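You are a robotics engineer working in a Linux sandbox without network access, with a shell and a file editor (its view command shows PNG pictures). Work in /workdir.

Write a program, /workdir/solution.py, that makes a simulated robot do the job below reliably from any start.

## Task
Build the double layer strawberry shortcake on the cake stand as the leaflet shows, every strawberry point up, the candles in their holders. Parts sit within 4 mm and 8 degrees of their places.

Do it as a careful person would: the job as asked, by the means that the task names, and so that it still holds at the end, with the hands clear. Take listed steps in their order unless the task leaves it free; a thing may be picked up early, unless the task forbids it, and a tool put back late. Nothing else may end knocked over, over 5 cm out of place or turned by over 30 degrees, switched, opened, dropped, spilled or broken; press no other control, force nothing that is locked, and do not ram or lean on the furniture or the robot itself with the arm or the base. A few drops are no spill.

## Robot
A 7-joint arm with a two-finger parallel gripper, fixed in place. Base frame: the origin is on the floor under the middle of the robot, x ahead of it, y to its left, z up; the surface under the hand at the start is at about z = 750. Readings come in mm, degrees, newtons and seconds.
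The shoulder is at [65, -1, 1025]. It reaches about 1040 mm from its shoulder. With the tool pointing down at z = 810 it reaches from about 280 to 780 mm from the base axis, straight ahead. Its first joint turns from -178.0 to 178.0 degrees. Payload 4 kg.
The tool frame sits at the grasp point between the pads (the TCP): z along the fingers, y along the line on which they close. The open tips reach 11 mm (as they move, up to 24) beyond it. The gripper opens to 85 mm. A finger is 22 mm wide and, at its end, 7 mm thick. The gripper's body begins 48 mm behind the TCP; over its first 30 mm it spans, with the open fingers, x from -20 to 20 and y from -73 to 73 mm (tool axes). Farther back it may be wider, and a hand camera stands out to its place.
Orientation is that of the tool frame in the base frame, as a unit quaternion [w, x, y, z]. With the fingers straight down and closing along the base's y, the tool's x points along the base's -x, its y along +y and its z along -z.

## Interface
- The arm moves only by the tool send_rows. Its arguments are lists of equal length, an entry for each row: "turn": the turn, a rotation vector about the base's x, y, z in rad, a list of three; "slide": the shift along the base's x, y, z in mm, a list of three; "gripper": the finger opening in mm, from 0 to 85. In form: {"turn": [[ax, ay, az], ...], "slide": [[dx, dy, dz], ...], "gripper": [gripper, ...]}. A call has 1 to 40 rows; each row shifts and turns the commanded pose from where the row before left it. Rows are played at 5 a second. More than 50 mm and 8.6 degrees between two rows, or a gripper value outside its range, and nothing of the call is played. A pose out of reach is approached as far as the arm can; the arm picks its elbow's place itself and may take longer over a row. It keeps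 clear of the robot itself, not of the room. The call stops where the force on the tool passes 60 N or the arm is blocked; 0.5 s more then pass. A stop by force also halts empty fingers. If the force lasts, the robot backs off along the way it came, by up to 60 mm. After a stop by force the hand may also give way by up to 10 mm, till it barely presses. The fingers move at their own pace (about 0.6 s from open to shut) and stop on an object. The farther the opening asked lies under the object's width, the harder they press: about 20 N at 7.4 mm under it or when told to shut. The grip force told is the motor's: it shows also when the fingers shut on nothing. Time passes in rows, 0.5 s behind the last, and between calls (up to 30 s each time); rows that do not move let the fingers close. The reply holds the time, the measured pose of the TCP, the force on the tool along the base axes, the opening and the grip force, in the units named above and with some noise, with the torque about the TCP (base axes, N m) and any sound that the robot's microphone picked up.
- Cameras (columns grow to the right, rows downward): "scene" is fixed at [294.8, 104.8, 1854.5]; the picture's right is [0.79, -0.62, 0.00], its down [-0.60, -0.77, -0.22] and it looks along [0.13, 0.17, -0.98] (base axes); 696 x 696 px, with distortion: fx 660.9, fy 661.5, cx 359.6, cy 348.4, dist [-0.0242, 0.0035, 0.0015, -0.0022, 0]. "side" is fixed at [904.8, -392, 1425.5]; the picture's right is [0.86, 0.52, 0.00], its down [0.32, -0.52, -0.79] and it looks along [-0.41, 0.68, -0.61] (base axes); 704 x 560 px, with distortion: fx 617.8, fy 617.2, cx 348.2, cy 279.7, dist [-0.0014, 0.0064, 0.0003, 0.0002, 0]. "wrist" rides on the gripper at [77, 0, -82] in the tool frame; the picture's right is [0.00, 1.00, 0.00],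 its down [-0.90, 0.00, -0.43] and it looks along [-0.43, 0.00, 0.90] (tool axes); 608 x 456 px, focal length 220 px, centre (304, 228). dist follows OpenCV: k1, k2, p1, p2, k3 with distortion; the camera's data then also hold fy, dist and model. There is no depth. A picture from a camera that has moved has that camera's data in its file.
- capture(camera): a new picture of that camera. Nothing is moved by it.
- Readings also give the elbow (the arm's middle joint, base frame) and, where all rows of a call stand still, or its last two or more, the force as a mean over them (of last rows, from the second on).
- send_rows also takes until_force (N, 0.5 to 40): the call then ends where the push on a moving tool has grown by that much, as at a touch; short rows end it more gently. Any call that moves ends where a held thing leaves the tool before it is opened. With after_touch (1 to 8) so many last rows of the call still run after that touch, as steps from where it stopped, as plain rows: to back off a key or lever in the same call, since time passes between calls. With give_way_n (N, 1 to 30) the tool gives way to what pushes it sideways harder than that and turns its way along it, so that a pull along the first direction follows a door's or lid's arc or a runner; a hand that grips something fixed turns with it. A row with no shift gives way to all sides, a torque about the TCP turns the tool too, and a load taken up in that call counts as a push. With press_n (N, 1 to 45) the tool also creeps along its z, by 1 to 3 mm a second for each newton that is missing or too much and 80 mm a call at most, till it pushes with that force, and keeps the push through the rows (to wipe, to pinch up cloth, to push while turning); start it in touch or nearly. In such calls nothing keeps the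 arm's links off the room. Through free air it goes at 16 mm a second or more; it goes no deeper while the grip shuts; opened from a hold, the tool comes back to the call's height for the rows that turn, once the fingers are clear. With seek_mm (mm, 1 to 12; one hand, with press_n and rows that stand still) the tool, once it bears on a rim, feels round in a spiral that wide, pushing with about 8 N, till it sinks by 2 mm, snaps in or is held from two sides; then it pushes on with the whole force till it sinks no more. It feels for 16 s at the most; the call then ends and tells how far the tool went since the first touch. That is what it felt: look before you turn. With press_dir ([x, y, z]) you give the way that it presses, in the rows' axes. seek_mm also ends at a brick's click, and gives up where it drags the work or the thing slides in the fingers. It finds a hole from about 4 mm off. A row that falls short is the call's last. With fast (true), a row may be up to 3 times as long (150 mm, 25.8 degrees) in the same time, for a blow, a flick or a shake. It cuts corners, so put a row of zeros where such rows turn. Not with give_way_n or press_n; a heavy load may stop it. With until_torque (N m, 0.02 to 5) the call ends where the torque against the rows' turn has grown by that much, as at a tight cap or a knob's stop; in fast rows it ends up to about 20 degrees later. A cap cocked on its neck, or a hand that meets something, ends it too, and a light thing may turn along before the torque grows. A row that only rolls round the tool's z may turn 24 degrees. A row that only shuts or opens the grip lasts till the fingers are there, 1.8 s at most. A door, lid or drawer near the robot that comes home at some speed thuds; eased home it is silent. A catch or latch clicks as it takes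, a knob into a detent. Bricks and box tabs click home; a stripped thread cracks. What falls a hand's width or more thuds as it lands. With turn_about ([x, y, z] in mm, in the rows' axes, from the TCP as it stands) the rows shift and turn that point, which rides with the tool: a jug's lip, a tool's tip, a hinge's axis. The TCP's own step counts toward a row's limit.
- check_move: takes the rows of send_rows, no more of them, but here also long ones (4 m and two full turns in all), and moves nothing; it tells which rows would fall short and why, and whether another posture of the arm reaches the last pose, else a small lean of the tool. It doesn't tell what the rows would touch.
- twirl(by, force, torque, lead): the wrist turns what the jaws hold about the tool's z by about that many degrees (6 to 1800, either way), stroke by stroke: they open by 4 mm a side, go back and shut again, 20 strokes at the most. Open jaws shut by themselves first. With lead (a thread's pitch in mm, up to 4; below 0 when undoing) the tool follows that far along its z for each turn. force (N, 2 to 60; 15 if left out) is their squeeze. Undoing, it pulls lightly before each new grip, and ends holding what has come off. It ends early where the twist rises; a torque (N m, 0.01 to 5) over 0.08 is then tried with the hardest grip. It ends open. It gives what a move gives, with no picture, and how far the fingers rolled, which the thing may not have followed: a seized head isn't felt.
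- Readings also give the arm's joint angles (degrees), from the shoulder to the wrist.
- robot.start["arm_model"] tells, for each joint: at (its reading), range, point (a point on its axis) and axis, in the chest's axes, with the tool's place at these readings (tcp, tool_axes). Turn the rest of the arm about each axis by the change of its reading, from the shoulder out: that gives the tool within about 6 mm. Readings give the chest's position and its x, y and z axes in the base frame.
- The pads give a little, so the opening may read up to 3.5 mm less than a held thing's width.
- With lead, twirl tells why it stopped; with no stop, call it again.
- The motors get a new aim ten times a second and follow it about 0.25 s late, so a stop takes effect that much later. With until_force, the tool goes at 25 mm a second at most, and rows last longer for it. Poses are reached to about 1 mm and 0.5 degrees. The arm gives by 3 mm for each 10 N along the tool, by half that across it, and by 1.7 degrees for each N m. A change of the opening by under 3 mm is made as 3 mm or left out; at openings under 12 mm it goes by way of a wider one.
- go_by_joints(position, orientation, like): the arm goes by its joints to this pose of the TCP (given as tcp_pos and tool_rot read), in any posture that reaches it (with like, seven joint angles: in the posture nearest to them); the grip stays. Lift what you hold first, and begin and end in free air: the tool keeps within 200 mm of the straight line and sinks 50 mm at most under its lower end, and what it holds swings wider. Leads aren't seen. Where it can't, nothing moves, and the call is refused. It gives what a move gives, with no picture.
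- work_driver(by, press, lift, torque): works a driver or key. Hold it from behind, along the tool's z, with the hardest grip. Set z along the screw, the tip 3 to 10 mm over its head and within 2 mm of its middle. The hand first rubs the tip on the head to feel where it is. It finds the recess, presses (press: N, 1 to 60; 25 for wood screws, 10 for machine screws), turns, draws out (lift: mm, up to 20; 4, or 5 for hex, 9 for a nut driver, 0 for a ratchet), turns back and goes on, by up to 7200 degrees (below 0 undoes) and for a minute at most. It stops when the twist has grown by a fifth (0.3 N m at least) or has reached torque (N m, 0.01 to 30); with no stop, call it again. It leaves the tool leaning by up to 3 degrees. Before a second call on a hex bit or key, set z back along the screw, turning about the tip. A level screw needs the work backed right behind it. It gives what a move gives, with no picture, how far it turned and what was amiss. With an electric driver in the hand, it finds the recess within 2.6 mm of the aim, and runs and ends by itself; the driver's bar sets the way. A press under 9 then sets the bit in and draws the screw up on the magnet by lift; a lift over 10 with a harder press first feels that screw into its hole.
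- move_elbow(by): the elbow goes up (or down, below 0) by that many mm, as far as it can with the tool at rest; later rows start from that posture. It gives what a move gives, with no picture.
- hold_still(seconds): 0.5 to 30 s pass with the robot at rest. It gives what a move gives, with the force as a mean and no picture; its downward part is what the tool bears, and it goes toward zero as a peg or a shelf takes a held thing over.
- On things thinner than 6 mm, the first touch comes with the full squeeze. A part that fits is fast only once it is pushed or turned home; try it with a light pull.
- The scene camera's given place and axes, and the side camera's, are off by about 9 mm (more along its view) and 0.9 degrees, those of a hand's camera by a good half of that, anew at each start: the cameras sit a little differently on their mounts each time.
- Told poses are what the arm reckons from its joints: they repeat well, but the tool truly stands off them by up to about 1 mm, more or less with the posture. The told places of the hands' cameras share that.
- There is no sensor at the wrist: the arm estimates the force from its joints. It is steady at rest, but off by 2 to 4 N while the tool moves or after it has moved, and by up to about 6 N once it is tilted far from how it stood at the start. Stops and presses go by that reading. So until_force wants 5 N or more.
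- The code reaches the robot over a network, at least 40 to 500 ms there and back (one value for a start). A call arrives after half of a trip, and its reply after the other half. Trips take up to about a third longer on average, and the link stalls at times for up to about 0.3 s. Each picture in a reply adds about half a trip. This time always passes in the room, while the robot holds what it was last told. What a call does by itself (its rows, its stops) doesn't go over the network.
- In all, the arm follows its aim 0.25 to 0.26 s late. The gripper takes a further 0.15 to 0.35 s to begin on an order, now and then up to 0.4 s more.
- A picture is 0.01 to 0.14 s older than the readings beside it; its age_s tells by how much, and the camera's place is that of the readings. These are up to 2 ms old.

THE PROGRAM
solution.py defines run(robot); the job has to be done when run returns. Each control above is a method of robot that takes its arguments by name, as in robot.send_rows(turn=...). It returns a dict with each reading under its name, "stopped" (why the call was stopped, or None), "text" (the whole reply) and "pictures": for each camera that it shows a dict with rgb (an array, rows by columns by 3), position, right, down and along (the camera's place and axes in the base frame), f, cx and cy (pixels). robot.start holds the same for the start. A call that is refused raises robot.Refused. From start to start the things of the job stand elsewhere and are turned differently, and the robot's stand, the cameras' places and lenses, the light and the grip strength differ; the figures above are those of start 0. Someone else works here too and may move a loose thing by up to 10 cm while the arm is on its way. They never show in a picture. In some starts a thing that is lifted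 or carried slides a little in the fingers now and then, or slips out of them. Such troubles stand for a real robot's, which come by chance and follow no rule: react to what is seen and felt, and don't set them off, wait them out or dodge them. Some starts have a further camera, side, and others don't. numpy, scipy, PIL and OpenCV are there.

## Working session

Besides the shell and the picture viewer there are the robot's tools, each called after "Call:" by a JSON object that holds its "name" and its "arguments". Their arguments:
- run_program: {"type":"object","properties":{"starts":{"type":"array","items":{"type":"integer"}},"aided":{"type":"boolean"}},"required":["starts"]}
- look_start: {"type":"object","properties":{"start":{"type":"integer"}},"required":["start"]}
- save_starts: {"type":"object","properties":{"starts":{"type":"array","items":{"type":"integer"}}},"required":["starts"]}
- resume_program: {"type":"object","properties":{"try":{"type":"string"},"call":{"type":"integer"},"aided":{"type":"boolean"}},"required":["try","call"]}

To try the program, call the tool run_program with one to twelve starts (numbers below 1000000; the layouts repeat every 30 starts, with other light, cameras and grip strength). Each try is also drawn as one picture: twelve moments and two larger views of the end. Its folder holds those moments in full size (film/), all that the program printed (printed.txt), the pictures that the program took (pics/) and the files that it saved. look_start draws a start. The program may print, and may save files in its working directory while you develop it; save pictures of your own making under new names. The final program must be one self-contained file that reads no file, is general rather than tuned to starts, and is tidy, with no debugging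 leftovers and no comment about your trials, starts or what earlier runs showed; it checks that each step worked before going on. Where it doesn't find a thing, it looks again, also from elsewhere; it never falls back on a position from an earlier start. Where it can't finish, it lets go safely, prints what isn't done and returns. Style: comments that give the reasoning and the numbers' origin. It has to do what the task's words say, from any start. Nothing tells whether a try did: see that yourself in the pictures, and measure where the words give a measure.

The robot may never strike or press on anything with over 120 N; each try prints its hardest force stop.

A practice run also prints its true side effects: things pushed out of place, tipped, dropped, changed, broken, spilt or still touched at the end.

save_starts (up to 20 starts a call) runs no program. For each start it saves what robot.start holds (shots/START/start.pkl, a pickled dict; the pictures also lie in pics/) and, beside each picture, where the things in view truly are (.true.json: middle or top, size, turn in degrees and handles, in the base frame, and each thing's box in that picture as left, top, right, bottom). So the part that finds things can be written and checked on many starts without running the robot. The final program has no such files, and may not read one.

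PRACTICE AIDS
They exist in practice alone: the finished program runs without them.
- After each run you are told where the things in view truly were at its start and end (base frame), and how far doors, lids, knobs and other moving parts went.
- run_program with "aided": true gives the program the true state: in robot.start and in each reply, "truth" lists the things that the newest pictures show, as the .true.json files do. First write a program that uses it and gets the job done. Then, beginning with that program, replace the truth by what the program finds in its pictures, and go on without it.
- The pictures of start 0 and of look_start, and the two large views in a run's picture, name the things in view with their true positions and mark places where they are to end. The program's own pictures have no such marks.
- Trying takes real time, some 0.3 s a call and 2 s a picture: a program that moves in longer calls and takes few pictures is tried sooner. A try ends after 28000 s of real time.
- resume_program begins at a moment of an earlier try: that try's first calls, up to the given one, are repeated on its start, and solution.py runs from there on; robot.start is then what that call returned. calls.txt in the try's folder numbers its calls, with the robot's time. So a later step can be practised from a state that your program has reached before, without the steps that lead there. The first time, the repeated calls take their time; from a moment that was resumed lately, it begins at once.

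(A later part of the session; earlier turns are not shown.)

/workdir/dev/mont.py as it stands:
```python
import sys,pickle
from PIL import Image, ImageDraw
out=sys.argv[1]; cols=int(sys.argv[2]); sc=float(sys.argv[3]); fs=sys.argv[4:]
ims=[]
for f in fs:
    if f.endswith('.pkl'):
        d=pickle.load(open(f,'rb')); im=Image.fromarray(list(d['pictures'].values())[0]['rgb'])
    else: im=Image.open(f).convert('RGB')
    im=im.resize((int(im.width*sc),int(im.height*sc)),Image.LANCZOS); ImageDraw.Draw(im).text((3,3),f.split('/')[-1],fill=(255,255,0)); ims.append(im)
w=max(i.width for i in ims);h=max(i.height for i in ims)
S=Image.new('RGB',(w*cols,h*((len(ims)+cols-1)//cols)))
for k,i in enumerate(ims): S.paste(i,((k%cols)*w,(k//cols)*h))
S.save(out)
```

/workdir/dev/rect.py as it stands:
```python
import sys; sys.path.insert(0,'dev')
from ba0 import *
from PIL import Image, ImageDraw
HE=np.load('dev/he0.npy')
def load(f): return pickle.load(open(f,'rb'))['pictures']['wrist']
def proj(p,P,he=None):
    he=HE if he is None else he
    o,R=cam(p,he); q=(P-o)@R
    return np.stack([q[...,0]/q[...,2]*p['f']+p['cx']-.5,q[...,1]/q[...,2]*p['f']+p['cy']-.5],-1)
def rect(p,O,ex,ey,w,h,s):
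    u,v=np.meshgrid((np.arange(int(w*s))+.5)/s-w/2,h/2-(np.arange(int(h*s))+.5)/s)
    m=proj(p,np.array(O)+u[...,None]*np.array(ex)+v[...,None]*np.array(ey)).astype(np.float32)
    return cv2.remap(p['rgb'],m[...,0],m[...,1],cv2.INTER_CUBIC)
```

View /workdir/view/m.png

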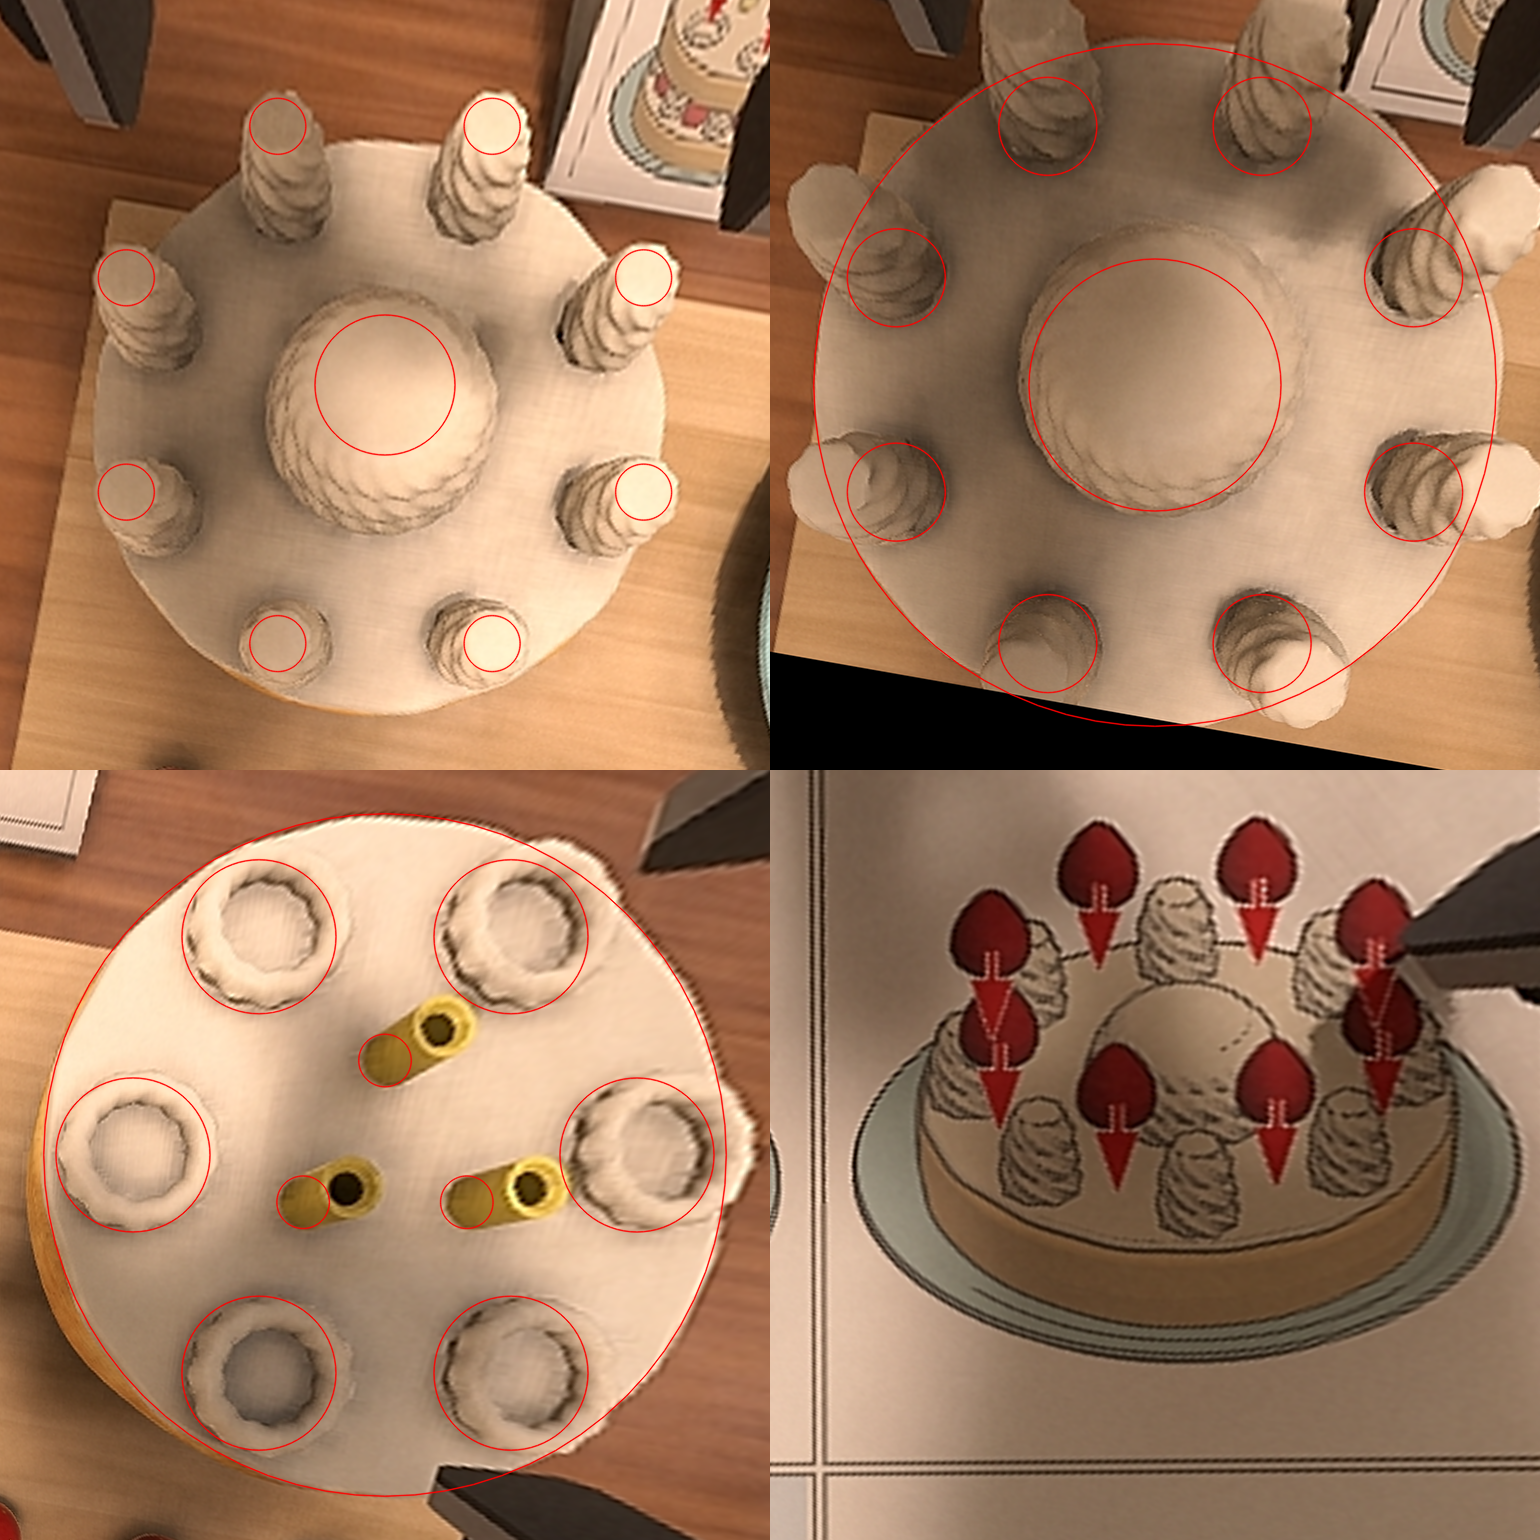

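```bash
cd /workdir; cat > dev/lib0.py <<'EOF'
import numpy as np, cv2, pickle, time
from scipy.spatial.transform import Rotation as Rot

def quat2R(q): return Rot.from_quat([q[1],q[2],q[3],q[0]]).as_matrix()
def R2quat(R):
    q=Rot.from_matrix(R).as_quat(); return [float(q[3]),float(q[0]),float(q[1]),float(q[2])]
def pose(az, tilt=0.0):
    """camera side (tool x) towards azimuth az; tilt leans the fingers towards az"""
    a=np.radians(az); t=np.radians(tilt)
    h=np.array([np.cos(a),np.sin(a),0]); up=np.array([0,0,1.])
    z=-np.cos(t)*up+np.sin(t)*h
    x=np.cos(t)*h+np.sin(t)*up
    return np.column_stack([x,np.cross(z,x),z])
def ext(w): return 24-57.15*(1-np.sqrt(1-((w/2-6)/57.15)**2))
class Arm:
    def __init__(s,robot):
        s.r=robot; s.last=robot.start; s.g=float(min(85,robot.start['width'])); s.goal=s.p
    @property
    def p(s): return np.array(s.last['tcp_pos'],float)
    @property
    def R(s): return quat2R(s.last['tool_rot'])
    def go(s,p,R=None,g=None,step=40,ang=7.5,hold=0,**kw):
        R=s.R if R is None else R
        if g is not None: s.g=float(g)
        d=np.asarray(p,float)-s.p; rv=Rot.from_matrix(R@s.R.T).as_rotvec()
        n=max(1,int(np.ceil(np.linalg.norm(d)/step)),int(np.ceil(np.degrees(np.linalg.norm(rv))/ang)))
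        t=[(rv/n).tolist()]*n+[[0,0,0]]*hold; sl=[(d/n).tolist()]*n+[[0,0,0]]*hold
        for i in range(0,len(t),40):
            s.last=s.r.send_rows(turn=t[i:i+40],slide=sl[i:i+40],gripper=[s.g]*len(t[i:i+40]),**kw)
            if s.last['stopped']: print('STOP',s.last['stopped']); break
        s.goal=np.asarray(p,float)
        return s.last
    def grip(s,g,n=3):
        s.g=float(g); s.last=s.r.send_rows(turn=[[0,0,0]]*n,slide=[[0,0,0]]*n,gripper=[s.g]*n)
    def joints(s,p,R,like):
        s.last=s.r.go_by_joints(position=[float(v) for v in p],orientation=R2quat(R),like=like); s.goal=np.asarray(p,float)
    def show(s,tag='',q=False):
        l=s.last
        print(tag,'t',l['time'],l['tcp_pos'],'err',np.round(s.p-s.goal,1),'F',l['force'],'g',s.g,'w',l['width'],'gf',l['grip_force'],l['joint angles'] if q else '', [x for x in l['text'].split('\n') if x.split(':')[0] not in ('time','tcp_pos','tool_rot','force','torque','width','grip_force','joint angles','elbow','chest position','chest axes') and not x.startswith('joints allow')])
    def snap(s,cam='wrist',tag=None):
        r=s.r.capture(camera=cam); pic=r['pictures'][cam]
        if tag:
            r=dict(r); r['last']={k:v for k,v in s.last.items()}; pickle.dump(r,open(f'{tag}.pkl','wb'))
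        return pic
def truth(r,name): return [(t['centre'],t['yaw'],t['tilt']) for t in r['truth'] if name in t['name']]
EOF
cat > dev/t3.py <<'EOF'
def run(robot):
    A=Arm(robot)
    A.joints([298,349,950],pose(45),[-45,20,0,90,0,70,0]); A.show('home',1)
    for (x,y),seq in [((298,349),[34,31,28,25]),((244,397),[34,26,23]),((197,451),[34,24,20])]:
        A.go([x,y,860],pose(45),g=45); A.go([x,y,793],pose(45),step=15,hold=2); A.show('at')
        for g in seq: A.grip(g); A.show(' grip')
        A.go([x,y,830],step=10,hold=2); A.show('lift'); A.snap(tag=f'held{x}')
        A.go([x,y,793],step=10,hold=2); A.show('down'); A.grip(45); A.go([x,y,860])
    A.go([260,450,930],g=85); A.go([363,584,930],pose(35)); A.go([363,584,847],pose(35),step=15,hold=2); A.show('mound',1); A.snap(tag='m0')
    for g in [76,73,70,67]:
        A.grip(g); A.show(' grip')
        if A.last['grip_force']>4: break
    A.last=robot.hold_still(seconds=1); A.show('still')
    A.go([363,584,867],step=4,hold=3); A.show('lift'); r=robot.capture(camera='side'); print(truth(r,'bottom')); A.snap(tag='m1')
    A.last=robot.hold_still(seconds=1); A.show('still')
    A.go([363,584,847],step=4,hold=3); A.show('down'); A.grip(85); A.go([363,584,930])
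EOF
cat dev/lib0.py dev/t3.py > solution.py
```

```text
(no output)
```

Call:
{"name": "run_program", "arguments": {"starts": [0], "aided": true}}

```text
start 0: the program ran to its end; ended at 79 s after 48 calls; force stops 0; side effects: none; picture: runs/004_start0/film.png
truly, at the start (base frame, mm): cake stand middle [547.0, 365.0, 777.0], turned -45.0 degrees; bottom sponge layer middle [363.0, 584.0, 825.0], turned -35.0 degrees; top sponge layer middle [767.0, 181.0, 816.0], turned -35.0 degrees; hulled strawberry middle [298.0, 349.0, 777.0], turned -45.0 degrees; hulled strawberry middle [319.0, 421.0, 777.0], turned 2.0 degrees; hulled strawberry middle [244.0, 397.0, 777.0], turned 49.0 degrees; hulled strawberry middle [268.0, 471.0, 777.0], turned 96.0 degrees; hulled strawberry middle [197.0, 451.0, 777.0], turned 143.0 degrees; hulled strawberry middle [212.0, 518.0, 777.0], turned -170.0 degrees; hulled strawberry middle [148.0, 504.0, 777.0], turned -123.0 degrees; hulled strawberry middle [530.0, 114.0, 777.0], turned -76.0 degrees; hulled strawberry middle [600.0, 133.0, 777.0], turned -29.0 degrees; hulled strawberry middle [585.0, 67.0, 777.0], turned 18.0 degrees; hulled strawberry middle [650.0, 81.0, 777.0], turned 65.0 degrees; hulled strawberry middle [633.0, 14.0, 777.0], turned 112.0 degrees; hulled strawberry middle [705.0, 34.0, 777.0], turned 159.0 degrees
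truly, at the end (base frame, mm): cake stand middle [547.0, 365.0, 777.0], turned -45.0 degrees; bottom sponge layer middle [363.0, 584.0, 825.0], turned -35.0 degrees; top sponge layer middle [767.0, 181.0, 816.0], turned -35.0 degrees; hulled strawberry middle [298.0, 348.0, 777.0], turned -45.0 degrees; hulled strawberry middle [319.0, 421.0, 777.0], turned 2.0 degrees; hulled strawberry middle [244.0, 397.0, 777.0], turned 49.0 degrees; hulled strawberry middle [268.0, 471.0, 777.0], turned 96.0 degrees; hulled strawberry middle [196.0, 451.0, 777.0], turned 143.0 degrees; hulled strawberry middle [212.0, 518.0, 777.0], turned -170.0 degrees; hulled strawberry middle [148.0, 504.0, 777.0], turned -123.0 degrees; hulled strawberry middle [530.0, 114.0, 777.0], turned -76.0 degrees; hulled strawberry middle [600.0, 133.0, 777.0], turned -29.0 degrees; hulled strawberry middle [585.0, 67.0, 777.0], turned 18.0 degrees; hulled strawberry middle [650.0, 81.0, 777.0], turned 65.0 degrees; hulled strawberry middle [633.0, 14.0, 777.0], turned 112.0 degrees; hulled strawberry middle [705.0, 34.0, 777.0], turned 159.0 degrees
: [-0.01, 0.54, 0.51]']
 grip t 32.3 [244.3, 396.8, 793.3] err [ 0.3 -0.2  0.3] F [0.1, 0.7, 0.4] g 23.0 w 26.8 gf 7.4  ['mean force: [0.02, 0.59, 0.57]']
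lift t 34.2 [243.2, 397.5, 830.1] err [-0.8  0.5  0.1] F [-0.1, -0.4, -0.4] g 23.0 w 26.8 gf 7.0  ['mean force: [-0.08, -0.24, -0.47]']
down t 36.5 [244.1, 396.6, 793.1] err [ 0.1 -0.4  0.1] F [1.9, 1.0, 1.6] g 23.0 w 26.8 gf 7.9  ['mean force: [1.86, 0.89, 1.48]']
at t 42.8 [197.3, 450.5, 792.9] err [ 0.3 -0.5 -0.1] F [-0.5, 2.2, -0.3] g 45.0 w 44.8 gf 0.0  ['mean force: [-0.72, 1.98, -0.42]']
 grip t 44.5 [197.4, 450.6, 793.2] err [ 0.4 -0.4  0.2] F [-1.1, 2.0, -0.1] g 34.0 w 34.0 gf 0.1  ['mean force: [-0.89, 2.01, -0.09]']
 grip t 46.2 [197.4, 450.6, 793.2] err [ 0.4 -0.4  0.2] F [-0.5, 2.0, -0.3] g 24.0 w 26.8 gf 4.5  ['mean force: [-0.78, 2.03, -0.15]']
 grip t 48.0 [197.4, 450.6, 793.3] err [ 0.4 -0.4  0.3] F [-0.5, 2.0, -0.3] g 20.0 w 25.6 gf 10.8  ['mean force: [-0.69, 2.07, -0.19]']
lift t 49.9 [197.1, 450.8, 829.6] err [ 0.1 -0.2 -0.4] F [-0.8, 0.7, -1.5] g 20.0 w 25.6 gf 11.2  ['mean force: [-0.74, 0.55, -1.26]']
down t 52.1 [196.3, 451.2, 793.2] err [-0.7  0.2  0.2] F [-1.1, 1.4, 1.5] g 20.0 w 25.6 gf 10.6  ['mean force: [-0.79, 1.19, 1.13]']
mound t 60.6 [363.3, 583.6, 847.3] err [ 0.3 -0.4  0.3] F [1.0, 0.8, -0.3] g 85.0 w 84.7 gf 0.2 [49.6, 63.1, -39.5, 47.9, 35.6, 78.0, -43.7] ['mean force: [0.57, 0.61, -0.48]']
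 grip t 62.6 [363.3, 583.7, 847.6] err [ 0.3 -0.3  0.6] F [0.2, 2.0, -0.4] g 76.0 w 76.8 gf 0.1  ['mean force: [0.45, 1.8, -0.51]']
 grip t 64.1 [363.3, 583.8, 847.6] err [ 0.3 -0.2  0.6] F [0.2, 2.0, -0.6] g 73.0 w 73.5 gf 0.0  ['mean force: [0.31, 2.0, -0.49]']
 grip t 65.5 [363.3, 583.7, 847.6] err [ 0.3 -0.3  0.6] F [0.3, 2.0, -0.6] g 70.0 w 70.9 gf 0.1  ['mean force: [0.39, 2.03, -0.45]']
 grip t 66.8 [363.3, 583.8, 847.4] err [ 0.3 -0.2  0.4] F [0.5, 1.7, -1.4] g 67.0 w 68.0 gf 1.7  ['mean force: [0.42, 1.93, -0.72]']
still t 68.5 [363.3, 583.8, 847.5] err [ 0.3 -0.2  0.5] F [0.2, 1.9, -1.0] g 67.0 w 67.3 gf 1.4  ['mean force: [0.44, 1.86, -1.2]']
lift t 70.8 [362.6, 583.7, 867.2] err [-0.4 -0.3  0.2] F [-0.5, 0.6, -0.8] g 67.0 w 66.9 gf 0.2  ['mean force: [-0.48, 0.48, -0.68]']
[([363.0, 584.0, 825.0], -35.0, 0)]
still t 73.2 [362.6, 583.7, 867.2] err [-0.4 -0.3  0.2] F [-0.4, 0.4, -0.9] g 67.0 w 66.9 gf 0.0  ['mean force: [-0.48, 0.51, -0.72]']
down t 75.8 [363.4, 583.6, 847.6] err [ 0.4 -0.4  0.6] F [0.3, 0.8, 3.7] g 67.0 w 67.6 gf 2.2  ['mean force: [0.2, 0.76, 3.79]']
```

```bash
cd /workdir; cat $(ls -d runs/* | tail -1)/printed.txt
```

```text
home t 7.6 [298.1, 349.5, 950.1] err [0.1 0.5 0.1] F [-1.3, 0.6, -0.1] g 85.0 w 85.1 gf 0.1 [20.5, 30.8, -53.1, 97.6, 26.9, 65.5, -36.1] []
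at t 11.1 [297.9, 348.7, 793.4] err [-0.1 -0.3  0.4] F [-0.3, -0.8, 0.3] g 45.0 w 45.2 gf 0.0  ['mean force: [-0.14, -0.58, 0.05]']
 grip t 12.8 [298.0, 348.7, 793.5] err [ 0.  -0.3  0.5] F [-0.2, -0.5, 0.3] g 34.0 w 34.0 gf 0.1  ['mean force: [-0.24, -0.71, 0.29]']
 grip t 14.1 [298.0, 348.7, 793.5] err [ 0.  -0.3  0.5] F [-0.3, -0.7, 0.4] g 31.0 w 31.2 gf 0.0  ['mean force: [-0.27, -0.7, 0.28]']
 grip t 15.4 [298.0, 348.7, 793.5] err [ 0.  -0.3  0.5] F [-0.4, -0.8, 0.3] g 28.0 w 28.3 gf 0.3  ['mean force: [-0.24, -0.77, 0.32]']
 grip t 17.0 [297.9, 348.7, 793.6] err [-0.1 -0.3  0.6] F [-0.4, -0.8, 0.6] g 25.0 w 27.2 gf 4.2  ['mean force: [-0.24, -0.74, 0.46]']
lift t 18.9 [298.1, 349.8, 829.7] err [ 0.1  0.8 -0.3] F [-0.7, -0.6, -1.4] g 25.0 w 27.2 gf 4.1  ['mean force: [-0.96, -0.41, -1.13]']
down t 21.2 [297.7, 348.3, 793.6] err [-0.3 -0.7  0.6] F [-0.8, 0.1, 0.4] g 25.0 w 27.2 gf 4.7  ['mean force: [-0.98, -0.01, 0.66]']
at t 27.5 [244.3, 396.7, 793.1] err [ 0.3 -0.3  0.1] F [0.0, 0.6, 0.5] g 45.0 w 45.6 gf 0.1  ['mean force: [-0.13, 0.09, 0.37]']
 grip t 29.0 [244.3, 396.8, 793.2] err [ 0.3 -0.2  0.2] F [0.0, 0.5, 0.2] g 34.0 w 34.4 gf 0.1  ['mean force: [-0.01, 0.55, 0.39]']
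 grip t 30.5 [244.3, 396.8, 793.3] err [ 0.3 -0.2  0.3] F [-0.1, 0.7, 0.6] g 26.0 w 27.6 gf 2.9  ['mean force: [-0.01, 0.54, 0.51]']
 grip t 32.3 [244.3, 396.8, 793.3] err [ 0.3 -0.2  0.3] F [0.1, 0.7, 0.4] g 23.0 w 26.8 gf 7.4  ['mean force: [0.02, 0.59, 0.57]']
lift t 34.2 [243.2, 397.5, 830.1] err [-0.8  0.5  0.1] F [-0.1, -0.4, -0.4] g 23.0 w 26.8 gf 7.0  ['mean force: [-0.08, -0.24, -0.47]']
down t 36.5 [244.1, 396.6, 793.1] err [ 0.1 -0.4  0.1] F [1.9, 1.0, 1.6] g 23.0 w 26.8 gf 7.9  ['mean force: [1.86, 0.89, 1.48]']
at t 42.8 [197.3, 450.5, 792.9] err [ 0.3 -0.5 -0.1] F [-0.5, 2.2, -0.3] g 45.0 w 44.8 gf 0.0  ['mean force: [-0.72, 1.98, -0.42]']
 grip t 44.5 [197.4, 450.6, 793.2] err [ 0.4 -0.4  0.2] F [-1.1, 2.0, -0.1] g 34.0 w 34.0 gf 0.1  ['mean force: [-0.89, 2.01, -0.09]']
 grip t 46.2 [197.4, 450.6, 793.2] err [ 0.4 -0.4  0.2] F [-0.5, 2.0, -0.3] g 24.0 w 26.8 gf 4.5  ['mean force: [-0.78, 2.03, -0.15]']
 grip t 48.0 [197.4, 450.6, 793.3] err [ 0.4 -0.4  0.3] F [-0.5, 2.0, -0.3] g 20.0 w 25.6 gf 10.8  ['mean force: [-0.69, 2.07, -0.19]']
lift t 49.9 [197.1, 450.8, 829.6] err [ 0.1 -0.2 -0.4] F [-0.8, 0.7, -1.5] g 20.0 w 25.6 gf 11.2  ['mean force: [-0.74, 0.55, -1.26]']
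down t 52.1 [196.3, 451.2, 793.2] err [-0.7  0.2  0.2] F [-1.1, 1.4, 1.5] g 20.0 w 25.6 gf 10.6  ['mean force: [-0.79, 1.19, 1.13]']
mound t 60.6 [363.3, 583.6, 847.3] err [ 0.3 -0.4  0.3] F [1.0, 0.8, -0.3] g 85.0 w 84.7 gf 0.2 [49.6, 63.1, -39.5, 47.9, 35.6, 78.0, -43.7] ['mean force: [0.57, 0.61, -0.48]']
 grip t 62.6 [363.3, 583.7, 847.6] err [ 0.3 -0.3  0.6] F [0.2, 2.0, -0.4] g 76.0 w 76.8 gf 0.1  ['mean force: [0.45, 1.8, -0.51]']
 grip t 64.1 [363.3, 583.8, 847.6] err [ 0.3 -0.2  0.6] F [0.2, 2.0, -0.6] g 73.0 w 73.5 gf 0.0  ['mean force: [0.31, 2.0, -0.49]']
 grip t 65.5 [363.3, 583.7, 847.6] err [ 0.3 -0.3  0.6] F [0.3, 2.0, -0.6] g 70.0 w 70.9 gf 0.1  ['mean force: [0.39, 2.03, -0.45]']
 grip t 66.8 [363.3, 583.8, 847.4] err [ 0.3 -0.2  0.4] F [0.5, 1.7, -1.4] g 67.0 w 68.0 gf 1.7  ['mean force: [0.42, 1.93, -0.72]']
still t 68.5 [363.3, 583.8, 847.5] err [ 0.3 -0.2  0.5] F [0.2, 1.9, -1.0] g 67.0 w 67.3 gf 1.4  ['mean force: [0.44, 1.86, -1.2]']
lift t 70.8 [362.6, 583.7, 867.2] err [-0.4 -0.3  0.2] F [-0.5, 0.6, -0.8] g 67.0 w 66.9 gf 0.2  ['mean force: [-0.48, 0.48, -0.68]']
[([363.0, 584.0, 825.0], -35.0, 0)]
still t 73.2 [362.6, 583.7, 867.2] err [-0.4 -0.3  0.2] F [-0.4, 0.4, -0.9] g 67.0 w 66.9 gf 0.0  ['mean force: [-0.48, 0.51, -0.72]']
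down t 75.8 [363.4, 583.6, 847.6] err [ 0.4 -0.4  0.6] F [0.3, 0.8, 3.7] g 67.0 w 67.6 gf 2.2  ['mean force: [0.2, 0.76, 3.79]']
```

```bash
cd /workdir; cat > dev/t4.py <<'EOF'
def run(robot):
    A=Arm(robot)
    A.joints([298,349,950],pose(45),[45,20,0,90,0,70,0]); A.show('home',1)
    A.go([363,584,930],pose(45)); 
    for seq in ([70,67,64],[70,66,63]):
        A.go([363,584,846],pose(45),step=15,hold=2); A.show('mound',1)
        for g in seq:
            A.grip(g); A.show(' grip')
        A.go([363,584,866],step=4,hold=3); A.show('lift'); r=robot.capture(camera='side'); print(truth(r,'bottom')); A.snap(tag='m1')
        A.last=robot.hold_still(seconds=3); A.show('still'); r=robot.capture(camera='side'); print(truth(r,'bottom'))
        A.go([363,584,846.5],step=4,hold=3); A.show('down'); A.grip(85); A.go([363,584,930])
    A.go([500,300,960]); 
    R=pose(55,20); c=np.array([767,181])-13.5*np.array([np.cos(np.radians(55)),np.sin(np.radians(55))])
    z=R[:,2]; tip=np.r_[c,828+2+11*np.sin(np.radians(20))]+np.r_[z[:2]/np.linalg.norm(z[:2]),0]*1
    p=tip-z*ext(61)
    A.go(p+[0,0,60],R); A.show('over',1); A.go(p,R,step=10,hold=2); A.show('at',1); A.snap(tag='h0')
    for g in [70,64,61,58]:
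        A.grip(g); A.show(' grip')
    A.go(p+[0,0,20],R,step=4,hold=3); A.show('lift'); r=robot.capture(camera='side'); print(truth(r,'top')); A.snap(tag='h1')
    A.last=robot.hold_still(seconds=3); A.show('still'); r=robot.capture(camera='side'); print(truth(r,'top'))
    A.go(p+[0,0,.5],R,step=4,hold=3); A.show('down'); A.grip(85); A.go(p+[0,0,60])
EOF
cat dev/lib0.py dev/t4.py > solution.py
```

```text
(no output)
```

Call:
{"name": "run_program", "arguments": {"starts": [0], "aided": true}}

```text
start 0: the program ran to its end; ended at 71 s after 42 calls; force stops 0; side effects: none; picture: runs/005_start0/film.png
truly, at the start (base frame, mm): cake stand middle [547.0, 365.0, 777.0], turned -45.0 degrees; bottom sponge layer middle [363.0, 584.0, 825.0], turned -35.0 degrees; top sponge layer middle [767.0, 181.0, 816.0], turned -35.0 degrees; hulled strawberry middle [298.0, 349.0, 777.0], turned -45.0 degrees; hulled strawberry middle [319.0, 421.0, 777.0], turned 2.0 degrees; hulled strawberry middle [244.0, 397.0, 777.0], turned 49.0 degrees; hulled strawberry middle [268.0, 471.0, 777.0], turned 96.0 degrees; hulled strawberry middle [197.0, 451.0, 777.0], turned 143.0 degrees; hulled strawberry middle [212.0, 518.0, 777.0], turned -170.0 degrees; hulled strawberry middle [148.0, 504.0, 777.0], turned -123.0 degrees; hulled strawberry middle [530.0, 114.0, 777.0], turned -76.0 degrees; hulled strawberry middle [600.0, 133.0, 777.0], turned -29.0 degrees; hulled strawberry middle [585.0, 67.0, 777.0], turned 18.0 degrees; hulled strawberry middle [650.0, 81.0, 777.0], turned 65.0 degrees; hulled strawberry middle [633.0, 14.0, 777.0], turned 112.0 degrees; hulled strawberry middle [705.0, 34.0, 777.0], turned 159.0 degrees
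truly, at the end (base frame, mm): cake stand middle [547.0, 365.0, 777.0], turned -45.0 degrees; bottom sponge layer middle [363.0, 583.0, 825.0], turned -33.0 degrees; top sponge layer middle [766.0, 180.0, 816.0], turned -35.0 degrees; hulled strawberry middle [298.0, 349.0, 777.0], turned -45.0 degrees; hulled strawberry middle [319.0, 421.0, 777.0], turned 2.0 degrees; hulled strawberry middle [244.0, 397.0, 777.0], turned 49.0 degrees; hulled strawberry middle [268.0, 471.0, 777.0], turned 96.0 degrees; hulled strawberry middle [196.0, 451.0, 777.0], turned 143.0 degrees; hulled strawberry middle [212.0, 518.0, 777.0], turned -170.0 degrees; hulled strawberry middle [148.0, 504.0, 777.0], turned -123.0 degrees; hulled strawberry middle [530.0, 114.0, 777.0], turned -76.0 degrees; hulled strawberry middle [600.0, 133.0, 777.0], turned -29.0 degrees; hulled strawberry middle [585.0, 67.0, 777.0], turned 18.0 degrees; hulled strawberry middle [650.0, 81.0, 777.0], turned 65.0 degrees; hulled strawberry middle [633.0, 14.0, 777.0], turned 112.0 degrees; hulled strawberry middle [705.0, 34.0, 777.0], turned 159.0 degrees
0.46]']
 grip t 31.1 [363.0, 583.7, 846.7] err [ 0.  -0.3  0.7] F [-1.0, 0.2, -0.3] g 70.0 w 69.9 gf 0.0  ['mean force: [-0.92, 0.18, -0.22]']
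 grip t 32.5 [363.0, 583.7, 846.8] err [ 0.  -0.3  0.8] F [0.2, 0.9, 0.0] g 66.0 w 68.0 gf 3.3  ['mean force: [-0.25, 0.41, -0.03]']
 grip t 34.6 [362.9, 584.1, 847.7] err [-0.1  0.1  1.7] F [0.8, 0.3, 2.9] g 63.0 w 65.5 gf 4.5  ['mean force: [0.57, 0.12, 1.73]']
STOP stopped in row 4: the held thing left the tool; the commanded pose is now the measured one
lift t 35.9 [363.4, 584.1, 859.9] err [ 0.4  0.1 -6.1] F [1.4, 0.7, -1.4] g 63.0 w 62.9 gf 0.2  ['stopped in row 4: the held thing left the tool; the commanded pose is now the measured one']
[([363.0, 583.0, 825.0], -33.0, 0)]
still t 40.3 [363.5, 584.1, 859.9] err [ 0.5  0.1 -6.1] F [1.4, 0.6, -1.7] g 63.0 w 62.9 gf 0.0  ['mean force: [1.36, 0.49, -1.69]']
[([363.0, 583.0, 825.0], -33.0, 0)]
down t 42.8 [364.2, 584.6, 850.7] err [1.2 0.6 4.2] F [0.2, -0.4, 5.4] g 63.0 w 64.8 gf 3.9  ['mean force: [0.33, -0.72, 6.0]']
over t 50.7 [756.5, 164.5, 911.1] err [ 0.3 -1.1 -0. ] F [-2.5, 2.0, 0.8] g 85.0 w 85.1 gf 0.0 [3.0, 53.5, -10.4, 50.9, -6.8, 62.3, 49.5] []
at t 53.0 [756.3, 166.0, 850.6] err [ 0.1  0.4 -0.5] F [-1.4, 0.1, 0.4] g 85.0 w 85.1 gf 0.1 [3.2, 56.8, -9.5, 55.4, -8.3, 55.0, 51.6] ['mean force: [-1.39, 0.16, 0.43]']
 grip t 55.1 [756.3, 166.0, 850.7] err [ 0.1  0.4 -0.4] F [-1.3, -0.1, 0.5] g 70.0 w 70.5 gf 0.0  ['mean force: [-1.36, 0.05, 0.43]']
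 grip t 56.8 [756.3, 166.0, 850.7] err [ 0.1  0.4 -0.4] F [-1.4, 0.0, 0.3] g 64.0 w 64.4 gf 0.1  ['mean force: [-1.35, 0.07, 0.47]']
 grip t 58.2 [756.4, 165.9, 850.7] err [ 0.2  0.3 -0.4] F [-0.7, 0.2, 0.8] g 61.0 w 62.3 gf 1.9  ['mean force: [-1.04, 0.21, 0.72]']
 grip t 59.9 [756.3, 165.8, 850.9] err [ 0.1  0.2 -0.2] F [-1.1, 0.5, 1.3] g 58.0 w 58.7 gf 3.4  ['mean force: [-1.0, 0.28, 1.12]']
STOP stopped in row 4: the held thing left the tool; the commanded pose is now the measured one
lift t 61.6 [756.9, 166.1, 859.0] err [  0.7   0.5 -12.1] F [-0.7, 0.8, -3.4] g 58.0 w 58.7 gf 2.2  ['stopped in row 4: the held thing left the tool; the commanded pose is now the measured one']
[([766.0, 180.0, 816.0], -35.0, 0)]
still t 66.0 [756.9, 166.3, 859.4] err [  0.7   0.7 -11.7] F [-0.1, 1.1, -1.5] g 58.0 w 58.0 gf 1.5  ['mean force: [-0.13, 0.94, -1.74]']
[([766.0, 180.0, 816.0], -35.0, 0)]
down t 68.1 [757.1, 166.2, 854.8] err [0.9 0.6 3.2] F [-0.8, 0.8, 3.6] g 58.0 w 59.7 gf 4.1  ['mean force: [-0.9, 0.78, 4.26]']
```

```bash
cd /workdir; head -16 $(ls -d runs/* | tail -1)/printed.txt
```

```text
home t 6.3 [298.0, 349.1, 950.2] err [0.  0.1 0.2] F [-1.1, 1.6, -0.1] g 85.0 w 85.1 gf 0.1 [55.9, 21.0, 0.7, 99.1, -0.6, 60.0, -9.8] []
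mound t 10.8 [363.3, 584.0, 846.0] err [0.3 0.  0. ] F [-0.7, -0.6, -0.2] g 85.0 w 85.1 gf 0.0 [62.8, 57.8, 0.5, 49.6, -0.2, 72.3, -17.8] ['mean force: [-0.6, -0.31, -0.32]']
 grip t 12.5 [363.4, 584.0, 846.2] err [0.4 0.  0.2] F [-0.9, 0.4, -0.4] g 70.0 w 70.5 gf 0.1  ['mean force: [-0.96, 0.15, -0.42]']
 grip t 13.8 [363.6, 583.8, 846.3] err [ 0.6 -0.2  0.3] F [-0.3, 0.4, 0.0] g 67.0 w 68.4 gf 2.8  ['mean force: [-0.62, 0.27, -0.2]']
 grip t 15.6 [363.7, 583.8, 847.0] err [ 0.7 -0.2  1. ] F [-0.3, 0.7, 0.9] g 64.0 w 65.9 gf 4.8  ['mean force: [-0.4, 0.08, 0.46]']
STOP stopped in row 4: the held thing left the tool; the commanded pose is now the measured one
lift t 16.9 [363.5, 583.9, 860.9] err [ 0.5 -0.1 -5.1] F [0.1, 0.7, 0.6] g 64.0 w 63.6 gf 0.1  ['stopped in row 4: the held thing left the tool; the commanded pose is now the measured one']
[([363.0, 584.0, 825.0], -35.0, 0)]
still t 21.3 [363.5, 583.9, 860.9] err [ 0.5 -0.1 -5.1] F [-0.2, 0.6, 0.3] g 64.0 w 63.6 gf 0.0  ['mean force: [-0.3, 0.53, 0.36]']
[([363.0, 584.0, 825.0], -35.0, 0)]
down t 23.8 [364.0, 584.7, 850.6] err [1.  0.7 4.1] F [0.6, 0.2, 6.1] g 64.0 w 65.2 gf 3.6  ['mean force: [0.57, -0.05, 6.4]']
mound t 29.4 [363.0, 583.6, 846.5] err [ 0.  -0.4  0.5] F [-0.9, 0.1, -0.4] g 85.0 w 85.1 gf 0.1 [62.3, 58.0, -0.1, 48.9, -0.1, 73.0, -17.4] ['mean force: [-0.77, 0.2, -0.46]']
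 grip t 31.1 [363.0, 583.7, 846.7] err [ 0.  -0.3  0.7] F [-1.0, 0.2, -0.3] g 70.0 w 69.9 gf 0.0  ['mean force: [-0.92, 0.18, -0.22]']
 grip t 32.5 [363.0, 583.7, 846.8] err [ 0.  -0.3  0.8] F [0.2, 0.9, 0.0] g 66.0 w 68.0 gf 3.3  ['mean force: [-0.25, 0.41, -0.03]']
 grip t 34.6 [362.9, 584.1, 847.7] err [-0.1  0.1  1.7] F [0.8, 0.3, 2.9] g 63.0 w 65.5 gf 4.5  ['mean force: [0.57, 0.12, 1.73]']
STOP stopped in row 4: the held thing left the tool; the commanded pose is now the measured one
```

```bash
cd /workdir; cat > dev/t5.py <<'EOF'
def run(robot):
    A=Arm(robot)
    A.joints([298,349,950],pose(45),[45,20,0,90,0,70,0]); A.show('home',1)
    A.go([500,300,960]); 
    R=pose(55,17); c=np.array([767,181])-13.5*np.array([np.cos(np.radians(55)),np.sin(np.radians(55))])
    z=R[:,2]; tip=np.r_[c,828+0+11*np.sin(np.radians(17))]+np.r_[z[:2]/np.linalg.norm(z[:2]),0]*2
    p=tip-z*ext(61)
    A.go(p+[0,0,60],R); A.show('over',1); A.go(p,R,step=10,hold=2); A.show('at',1); A.snap(tag='h0')
    for g in [64,61,58,55,52,49,46]:
        A.grip(g); A.show(' grip'); A.snap(tag=f'hg{g}')
        if A.last['grip_force']>14: break
    A.go(p+[0,0,20],R,step=2,hold=3); A.show('lift'); r=robot.capture(camera='side'); print(truth(r,'top')); A.snap(tag='h1')
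    A.last=robot.hold_still(seconds=3); A.show('still'); r=robot.capture(camera='side'); print(truth(r,'top'))
    A.go(p+[0,0,3],R,step=4,hold=3); A.show('down'); A.grip(85); A.go(p+[0,0,60]); A.snap(tag='h2')
EOF
cat dev/lib0.py dev/t5.py > solution.py; sed -i "s/if x.split(':')\[0\] not in ('time',/if x.split(':')[0] not in ('mean force','time',/" dev/lib0.py; cat dev/lib0.py dev/t5.py > solution.py
```

```text
(no output)
```

Call:
{"name": "run_program", "arguments": {"starts": [0], "aided": true}}

```text
start 0: the program ran to its end; ended at 44 s after 28 calls; force stops 0; side effects: none; picture: runs/006_start0/film.png
truly, at the start (base frame, mm): cake stand middle [547.0, 365.0, 777.0], turned -45.0 degrees; bottom sponge layer middle [363.0, 584.0, 825.0], turned -35.0 degrees; top sponge layer middle [767.0, 181.0, 816.0], turned -35.0 degrees; hulled strawberry middle [298.0, 349.0, 777.0], turned -45.0 degrees; hulled strawberry middle [319.0, 421.0, 777.0], turned 2.0 degrees; hulled strawberry middle [244.0, 397.0, 777.0], turned 49.0 degrees; hulled strawberry middle [268.0, 471.0, 777.0], turned 96.0 degrees; hulled strawberry middle [197.0, 451.0, 777.0], turned 143.0 degrees; hulled strawberry middle [212.0, 518.0, 777.0], turned -170.0 degrees; hulled strawberry middle [148.0, 504.0, 777.0], turned -123.0 degrees; hulled strawberry middle [530.0, 114.0, 777.0], turned -76.0 degrees; hulled strawberry middle [600.0, 133.0, 777.0], turned -29.0 degrees; hulled strawberry middle [585.0, 67.0, 777.0], turned 18.0 degrees; hulled strawberry middle [650.0, 81.0, 777.0], turned 65.0 degrees; hulled strawberry middle [633.0, 14.0, 777.0], turned 112.0 degrees; hulled strawberry middle [705.0, 34.0, 777.0], turned 159.0 degrees
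truly, at the end (base frame, mm): cake stand middle [547.0, 365.0, 777.0], turned -45.0 degrees; bottom sponge layer middle [363.0, 584.0, 825.0], turned -35.0 degrees; top sponge layer middle [769.0, 180.0, 816.0], turned -35.0 degrees; hulled strawberry middle [298.0, 349.0, 777.0], turned -45.0 degrees; hulled strawberry middle [319.0, 421.0, 777.0], turned 2.0 degrees; hulled strawberry middle [244.0, 397.0, 777.0], turned 49.0 degrees; hulled strawberry middle [268.0, 471.0, 777.0], turned 96.0 degrees; hulled strawberry middle [197.0, 451.0, 777.0], turned 143.0 degrees; hulled strawberry middle [213.0, 518.0, 777.0], turned -170.0 degrees; hulled strawberry middle [148.0, 504.0, 777.0], turned -123.0 degrees; hulled strawberry middle [530.0, 114.0, 777.0], turned -76.0 degrees; hulled strawberry middle [600.0, 133.0, 777.0], turned -29.0 degrees; hulled strawberry middle [585.0, 67.0, 777.0], turned 18.0 degrees; hulled strawberry middle [650.0, 81.0, 777.0], turned 65.0 degrees; hulled strawberry middle [633.0, 14.0, 777.0], turned 112.0 degrees; hulled strawberry middle [705.0, 34.0, 777.0], turned 159.0 degrees
home t 6.3 [298.4, 348.9, 949.5] err [ 0.4 -0.1 -0.5] F [-0.7, 1.4, -0.6] g 85.0 w 85.1 gf 0.1 [56.3, 21.0, 1.3, 99.3, -0.7, 59.7, -9.5] []
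over t 11.3 [757.2, 168.4, 909.4] err [-0.1  1.2  0.5] F [-1.4, 1.1, 0.6] g 85.0 w 85.1 gf 0.0 [6.6, 55.3, -4.8, 45.9, -8.9, 67.5, 48.6] []
at t 14.6 [758.4, 166.2, 849.1] err [ 1.1 -1.   0.2] F [-0.9, 0.7, 0.8] g 85.0 w 85.1 gf 0.0 [5.9, 57.8, -5.5, 51.9, -9.1, 58.6, 50.5] []
 grip t 16.7 [758.1, 166.5, 849.0] err [ 0.8 -0.7  0.1] F [-1.5, 1.2, 1.6] g 64.0 w 64.4 gf 0.5  []
 grip t 18.6 [757.5, 166.8, 849.2] err [ 0.2 -0.4  0.3] F [-1.9, 1.7, 1.1] g 61.0 w 61.6 gf 2.0  ['stopped in row 3: the held thing left the tool; the commanded pose is now the measured one']
 grip t 20.7 [757.5, 166.9, 849.7] err [ 0.2 -0.3  0.8] F [-0.9, 1.6, 2.0] g 58.0 w 60.0 gf 5.3  []
 grip t 22.6 [757.1, 167.0, 850.5] err [-0.2 -0.2  1.6] F [-0.8, 1.4, 3.1] g 55.0 w 57.2 gf 6.4  []
 grip t 24.4 [757.5, 166.7, 850.9] err [ 0.2 -0.5  2. ] F [-0.4, 1.2, 3.0] g 52.0 w 54.7 gf 7.1  []
 grip t 27.0 [757.7, 166.5, 851.2] err [ 0.4 -0.7  2.3] F [1.1, -0.1, 3.6] g 49.0 w 52.4 gf 9.5  []
 grip t 29.2 [757.4, 166.7, 851.8] err [ 0.1 -0.5  2.9] F [-3.5, 0.4, 5.6] g 46.0 w 50.0 gf 10.7  []
lift t 33.2 [758.1, 167.6, 866.3] err [ 0.8  0.4 -2.6] F [-1.1, 0.5, -4.4] g 46.0 w 48.8 gf 6.4  []
[([768.0, 178.0, 827.0], -35.0, 10)]
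still t 37.6 [758.1, 167.7, 866.2] err [ 0.8  0.5 -2.7] F [-0.8, 0.5, -4.9] g 46.0 w 48.8 gf 6.9  []
[([768.0, 178.0, 827.0], -35.0, 9)]
down t 40.1 [757.1, 167.2, 853.7] err [-0.2  0.   1.8] F [-1.5, 0.3, 1.7] g 46.0 w 48.8 gf 7.1  []
```

```bash
cd /workdir/runs/006_start0; python3 -c "
import pickle
from PIL import Image
for n in ['h0','hg61','hg55','hg46','h1','h2']:
    d=pickle.load(open(n+'.pkl','rb')); Image.fromarray(d['pictures']['wrist']['rgb']).crop((154,150,454,400)).save('/workdir/view/'+n+'.png')
"; cd ../../view; python3 ../dev/mont.py m.png 3 2 h0.png hg61.png hg55.png hg46.png h1.png h2.png
```

```text
(no output)
```

View /workdir/view/m.png

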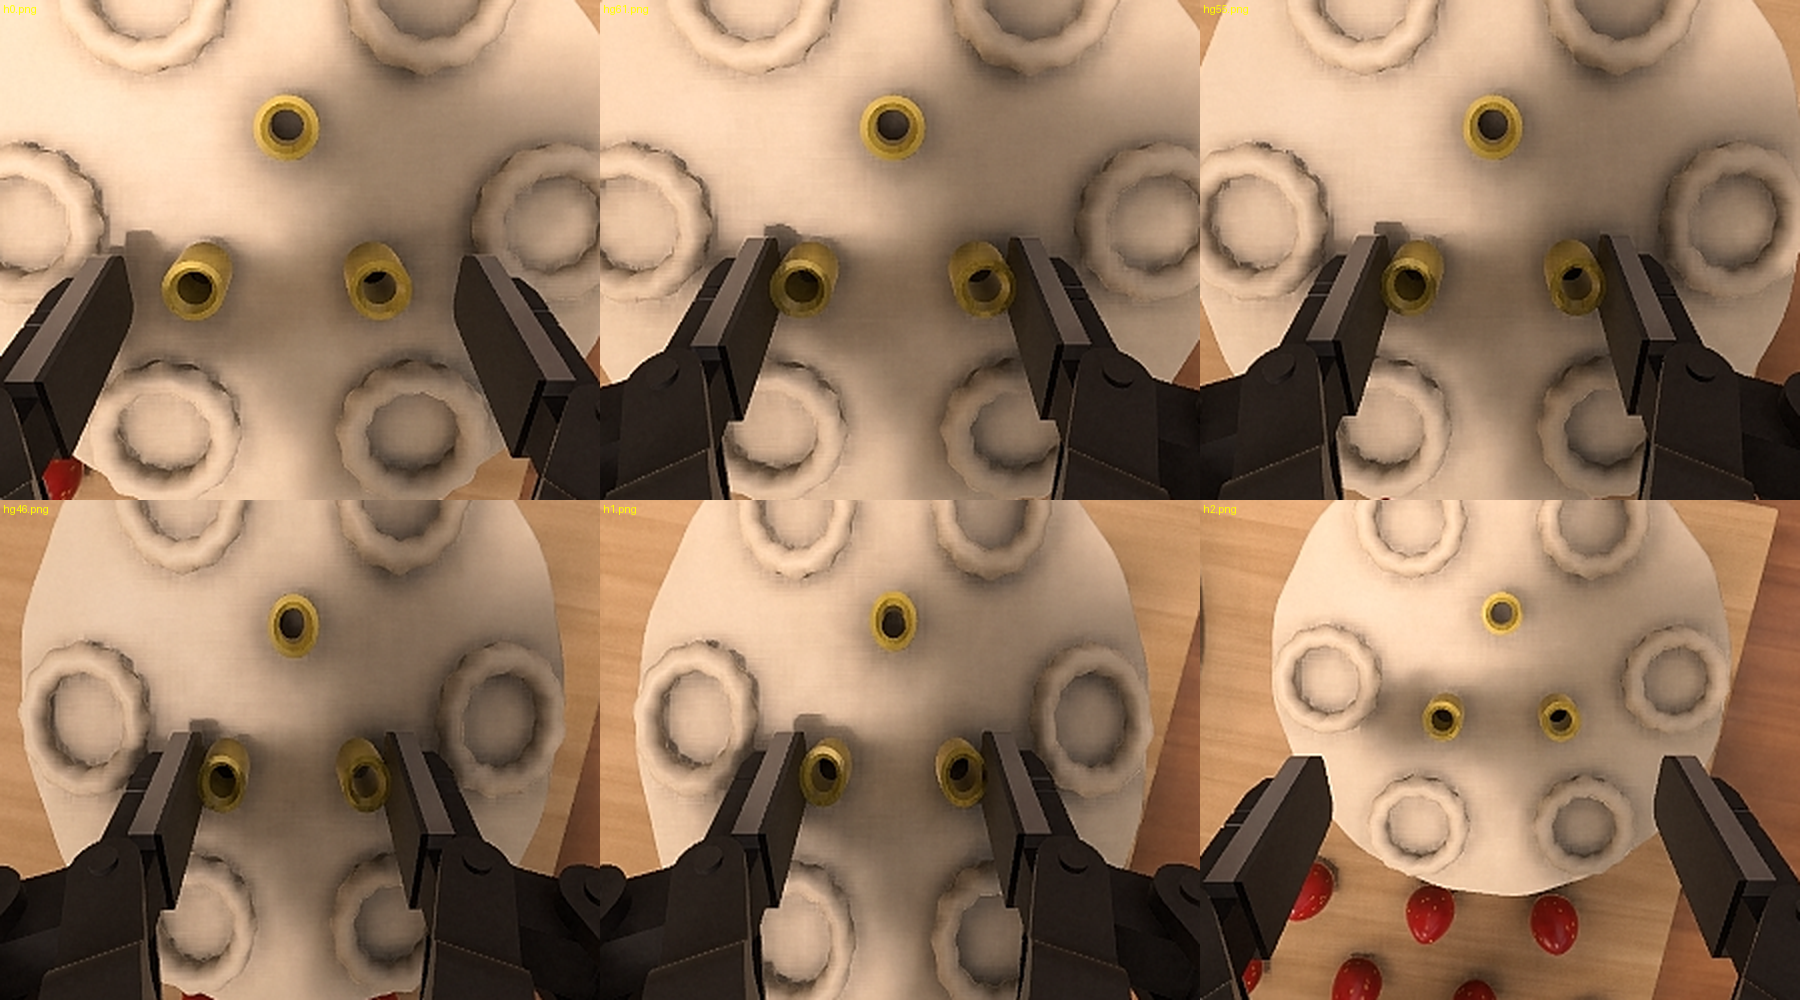

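```bash
cd /workdir; cat > dev/m2.py <<'EOF'
import sys; sys.path.insert(0,'dev')
from rect import *
def circ(im,s,pts,col=(255,0,0)):
    im=im.copy(); h,w=im.shape[:2]
    for x,y,r in pts: cv2.circle(im,(int((w/2+x*s-.5)*16),int((h/2-y*s-.5)*16)),int(r*s*16),col,1,cv2.LINE_AA,4)
    return im
pol=lambda r,a0,n,rr:[(r*np.cos(np.radians(a0+360/n*k)),r*np.sin(np.radians(a0+360/n*k)),rr) for k in range(n)]
ex=np.array([np.cos(np.radians(-35)),np.sin(np.radians(-35)),0]); ey=np.cross([0,0,1],ex)
if __name__=='__main__':
    ims=[circ(rect(load('runs/006_start0/'+n+'.pkl'),c,ex,ey,220,220,3.2),3.2,pol(72,0,6,22)+pol(27,90,3,7.5)+[(0,0,97.5)]) for n,c in [('h0',[767,181,828]),('h2',[769,180,828])]]
    Image.fromarray(np.hstack(ims)).save('view/m.png')
EOF
python3 dev/m2.py; python3 -c "
import pickle
for n in ['h0','hg46','h1','h2']:
    d=pickle.load(open('runs/006_start0/'+n+'.pkl','rb')); print([t for t in d['truth'] if 'top' in t['name']], d['last']['torque'])"
```

```text
[{'name': 'top sponge layer', 'centre': [767.0, 181.0, 816.0], 'size': [195.0, 195.0, 53.0], 'yaw': -35.0, 'tilt': 0, 'foot_top_z': [790.0, 843.0]}] [0.06, -0.28, 0.04]
[{'name': 'top sponge layer', 'centre': [768.0, 180.0, 816.0], 'size': [195.0, 195.0, 53.0], 'yaw': -35.0, 'tilt': 2, 'foot_top_z': [787.0, 845.0]}] [-0.05, -0.03, -0.1]
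[{'name': 'top sponge layer', 'centre': [768.0, 178.0, 827.0], 'size': [195.0, 195.0, 53.0], 'yaw': -35.0, 'tilt': 10, 'foot_top_z': [785.0, 870.0]}] [0.02, -0.23, -0.04]
[{'name': 'top sponge layer', 'centre': [769.0, 180.0, 816.0], 'size': [195.0, 195.0, 53.0], 'yaw': -35.0, 'tilt': 0, 'foot_top_z': [790.0, 843.0]}] [0.11, -0.17, 0.03]
```

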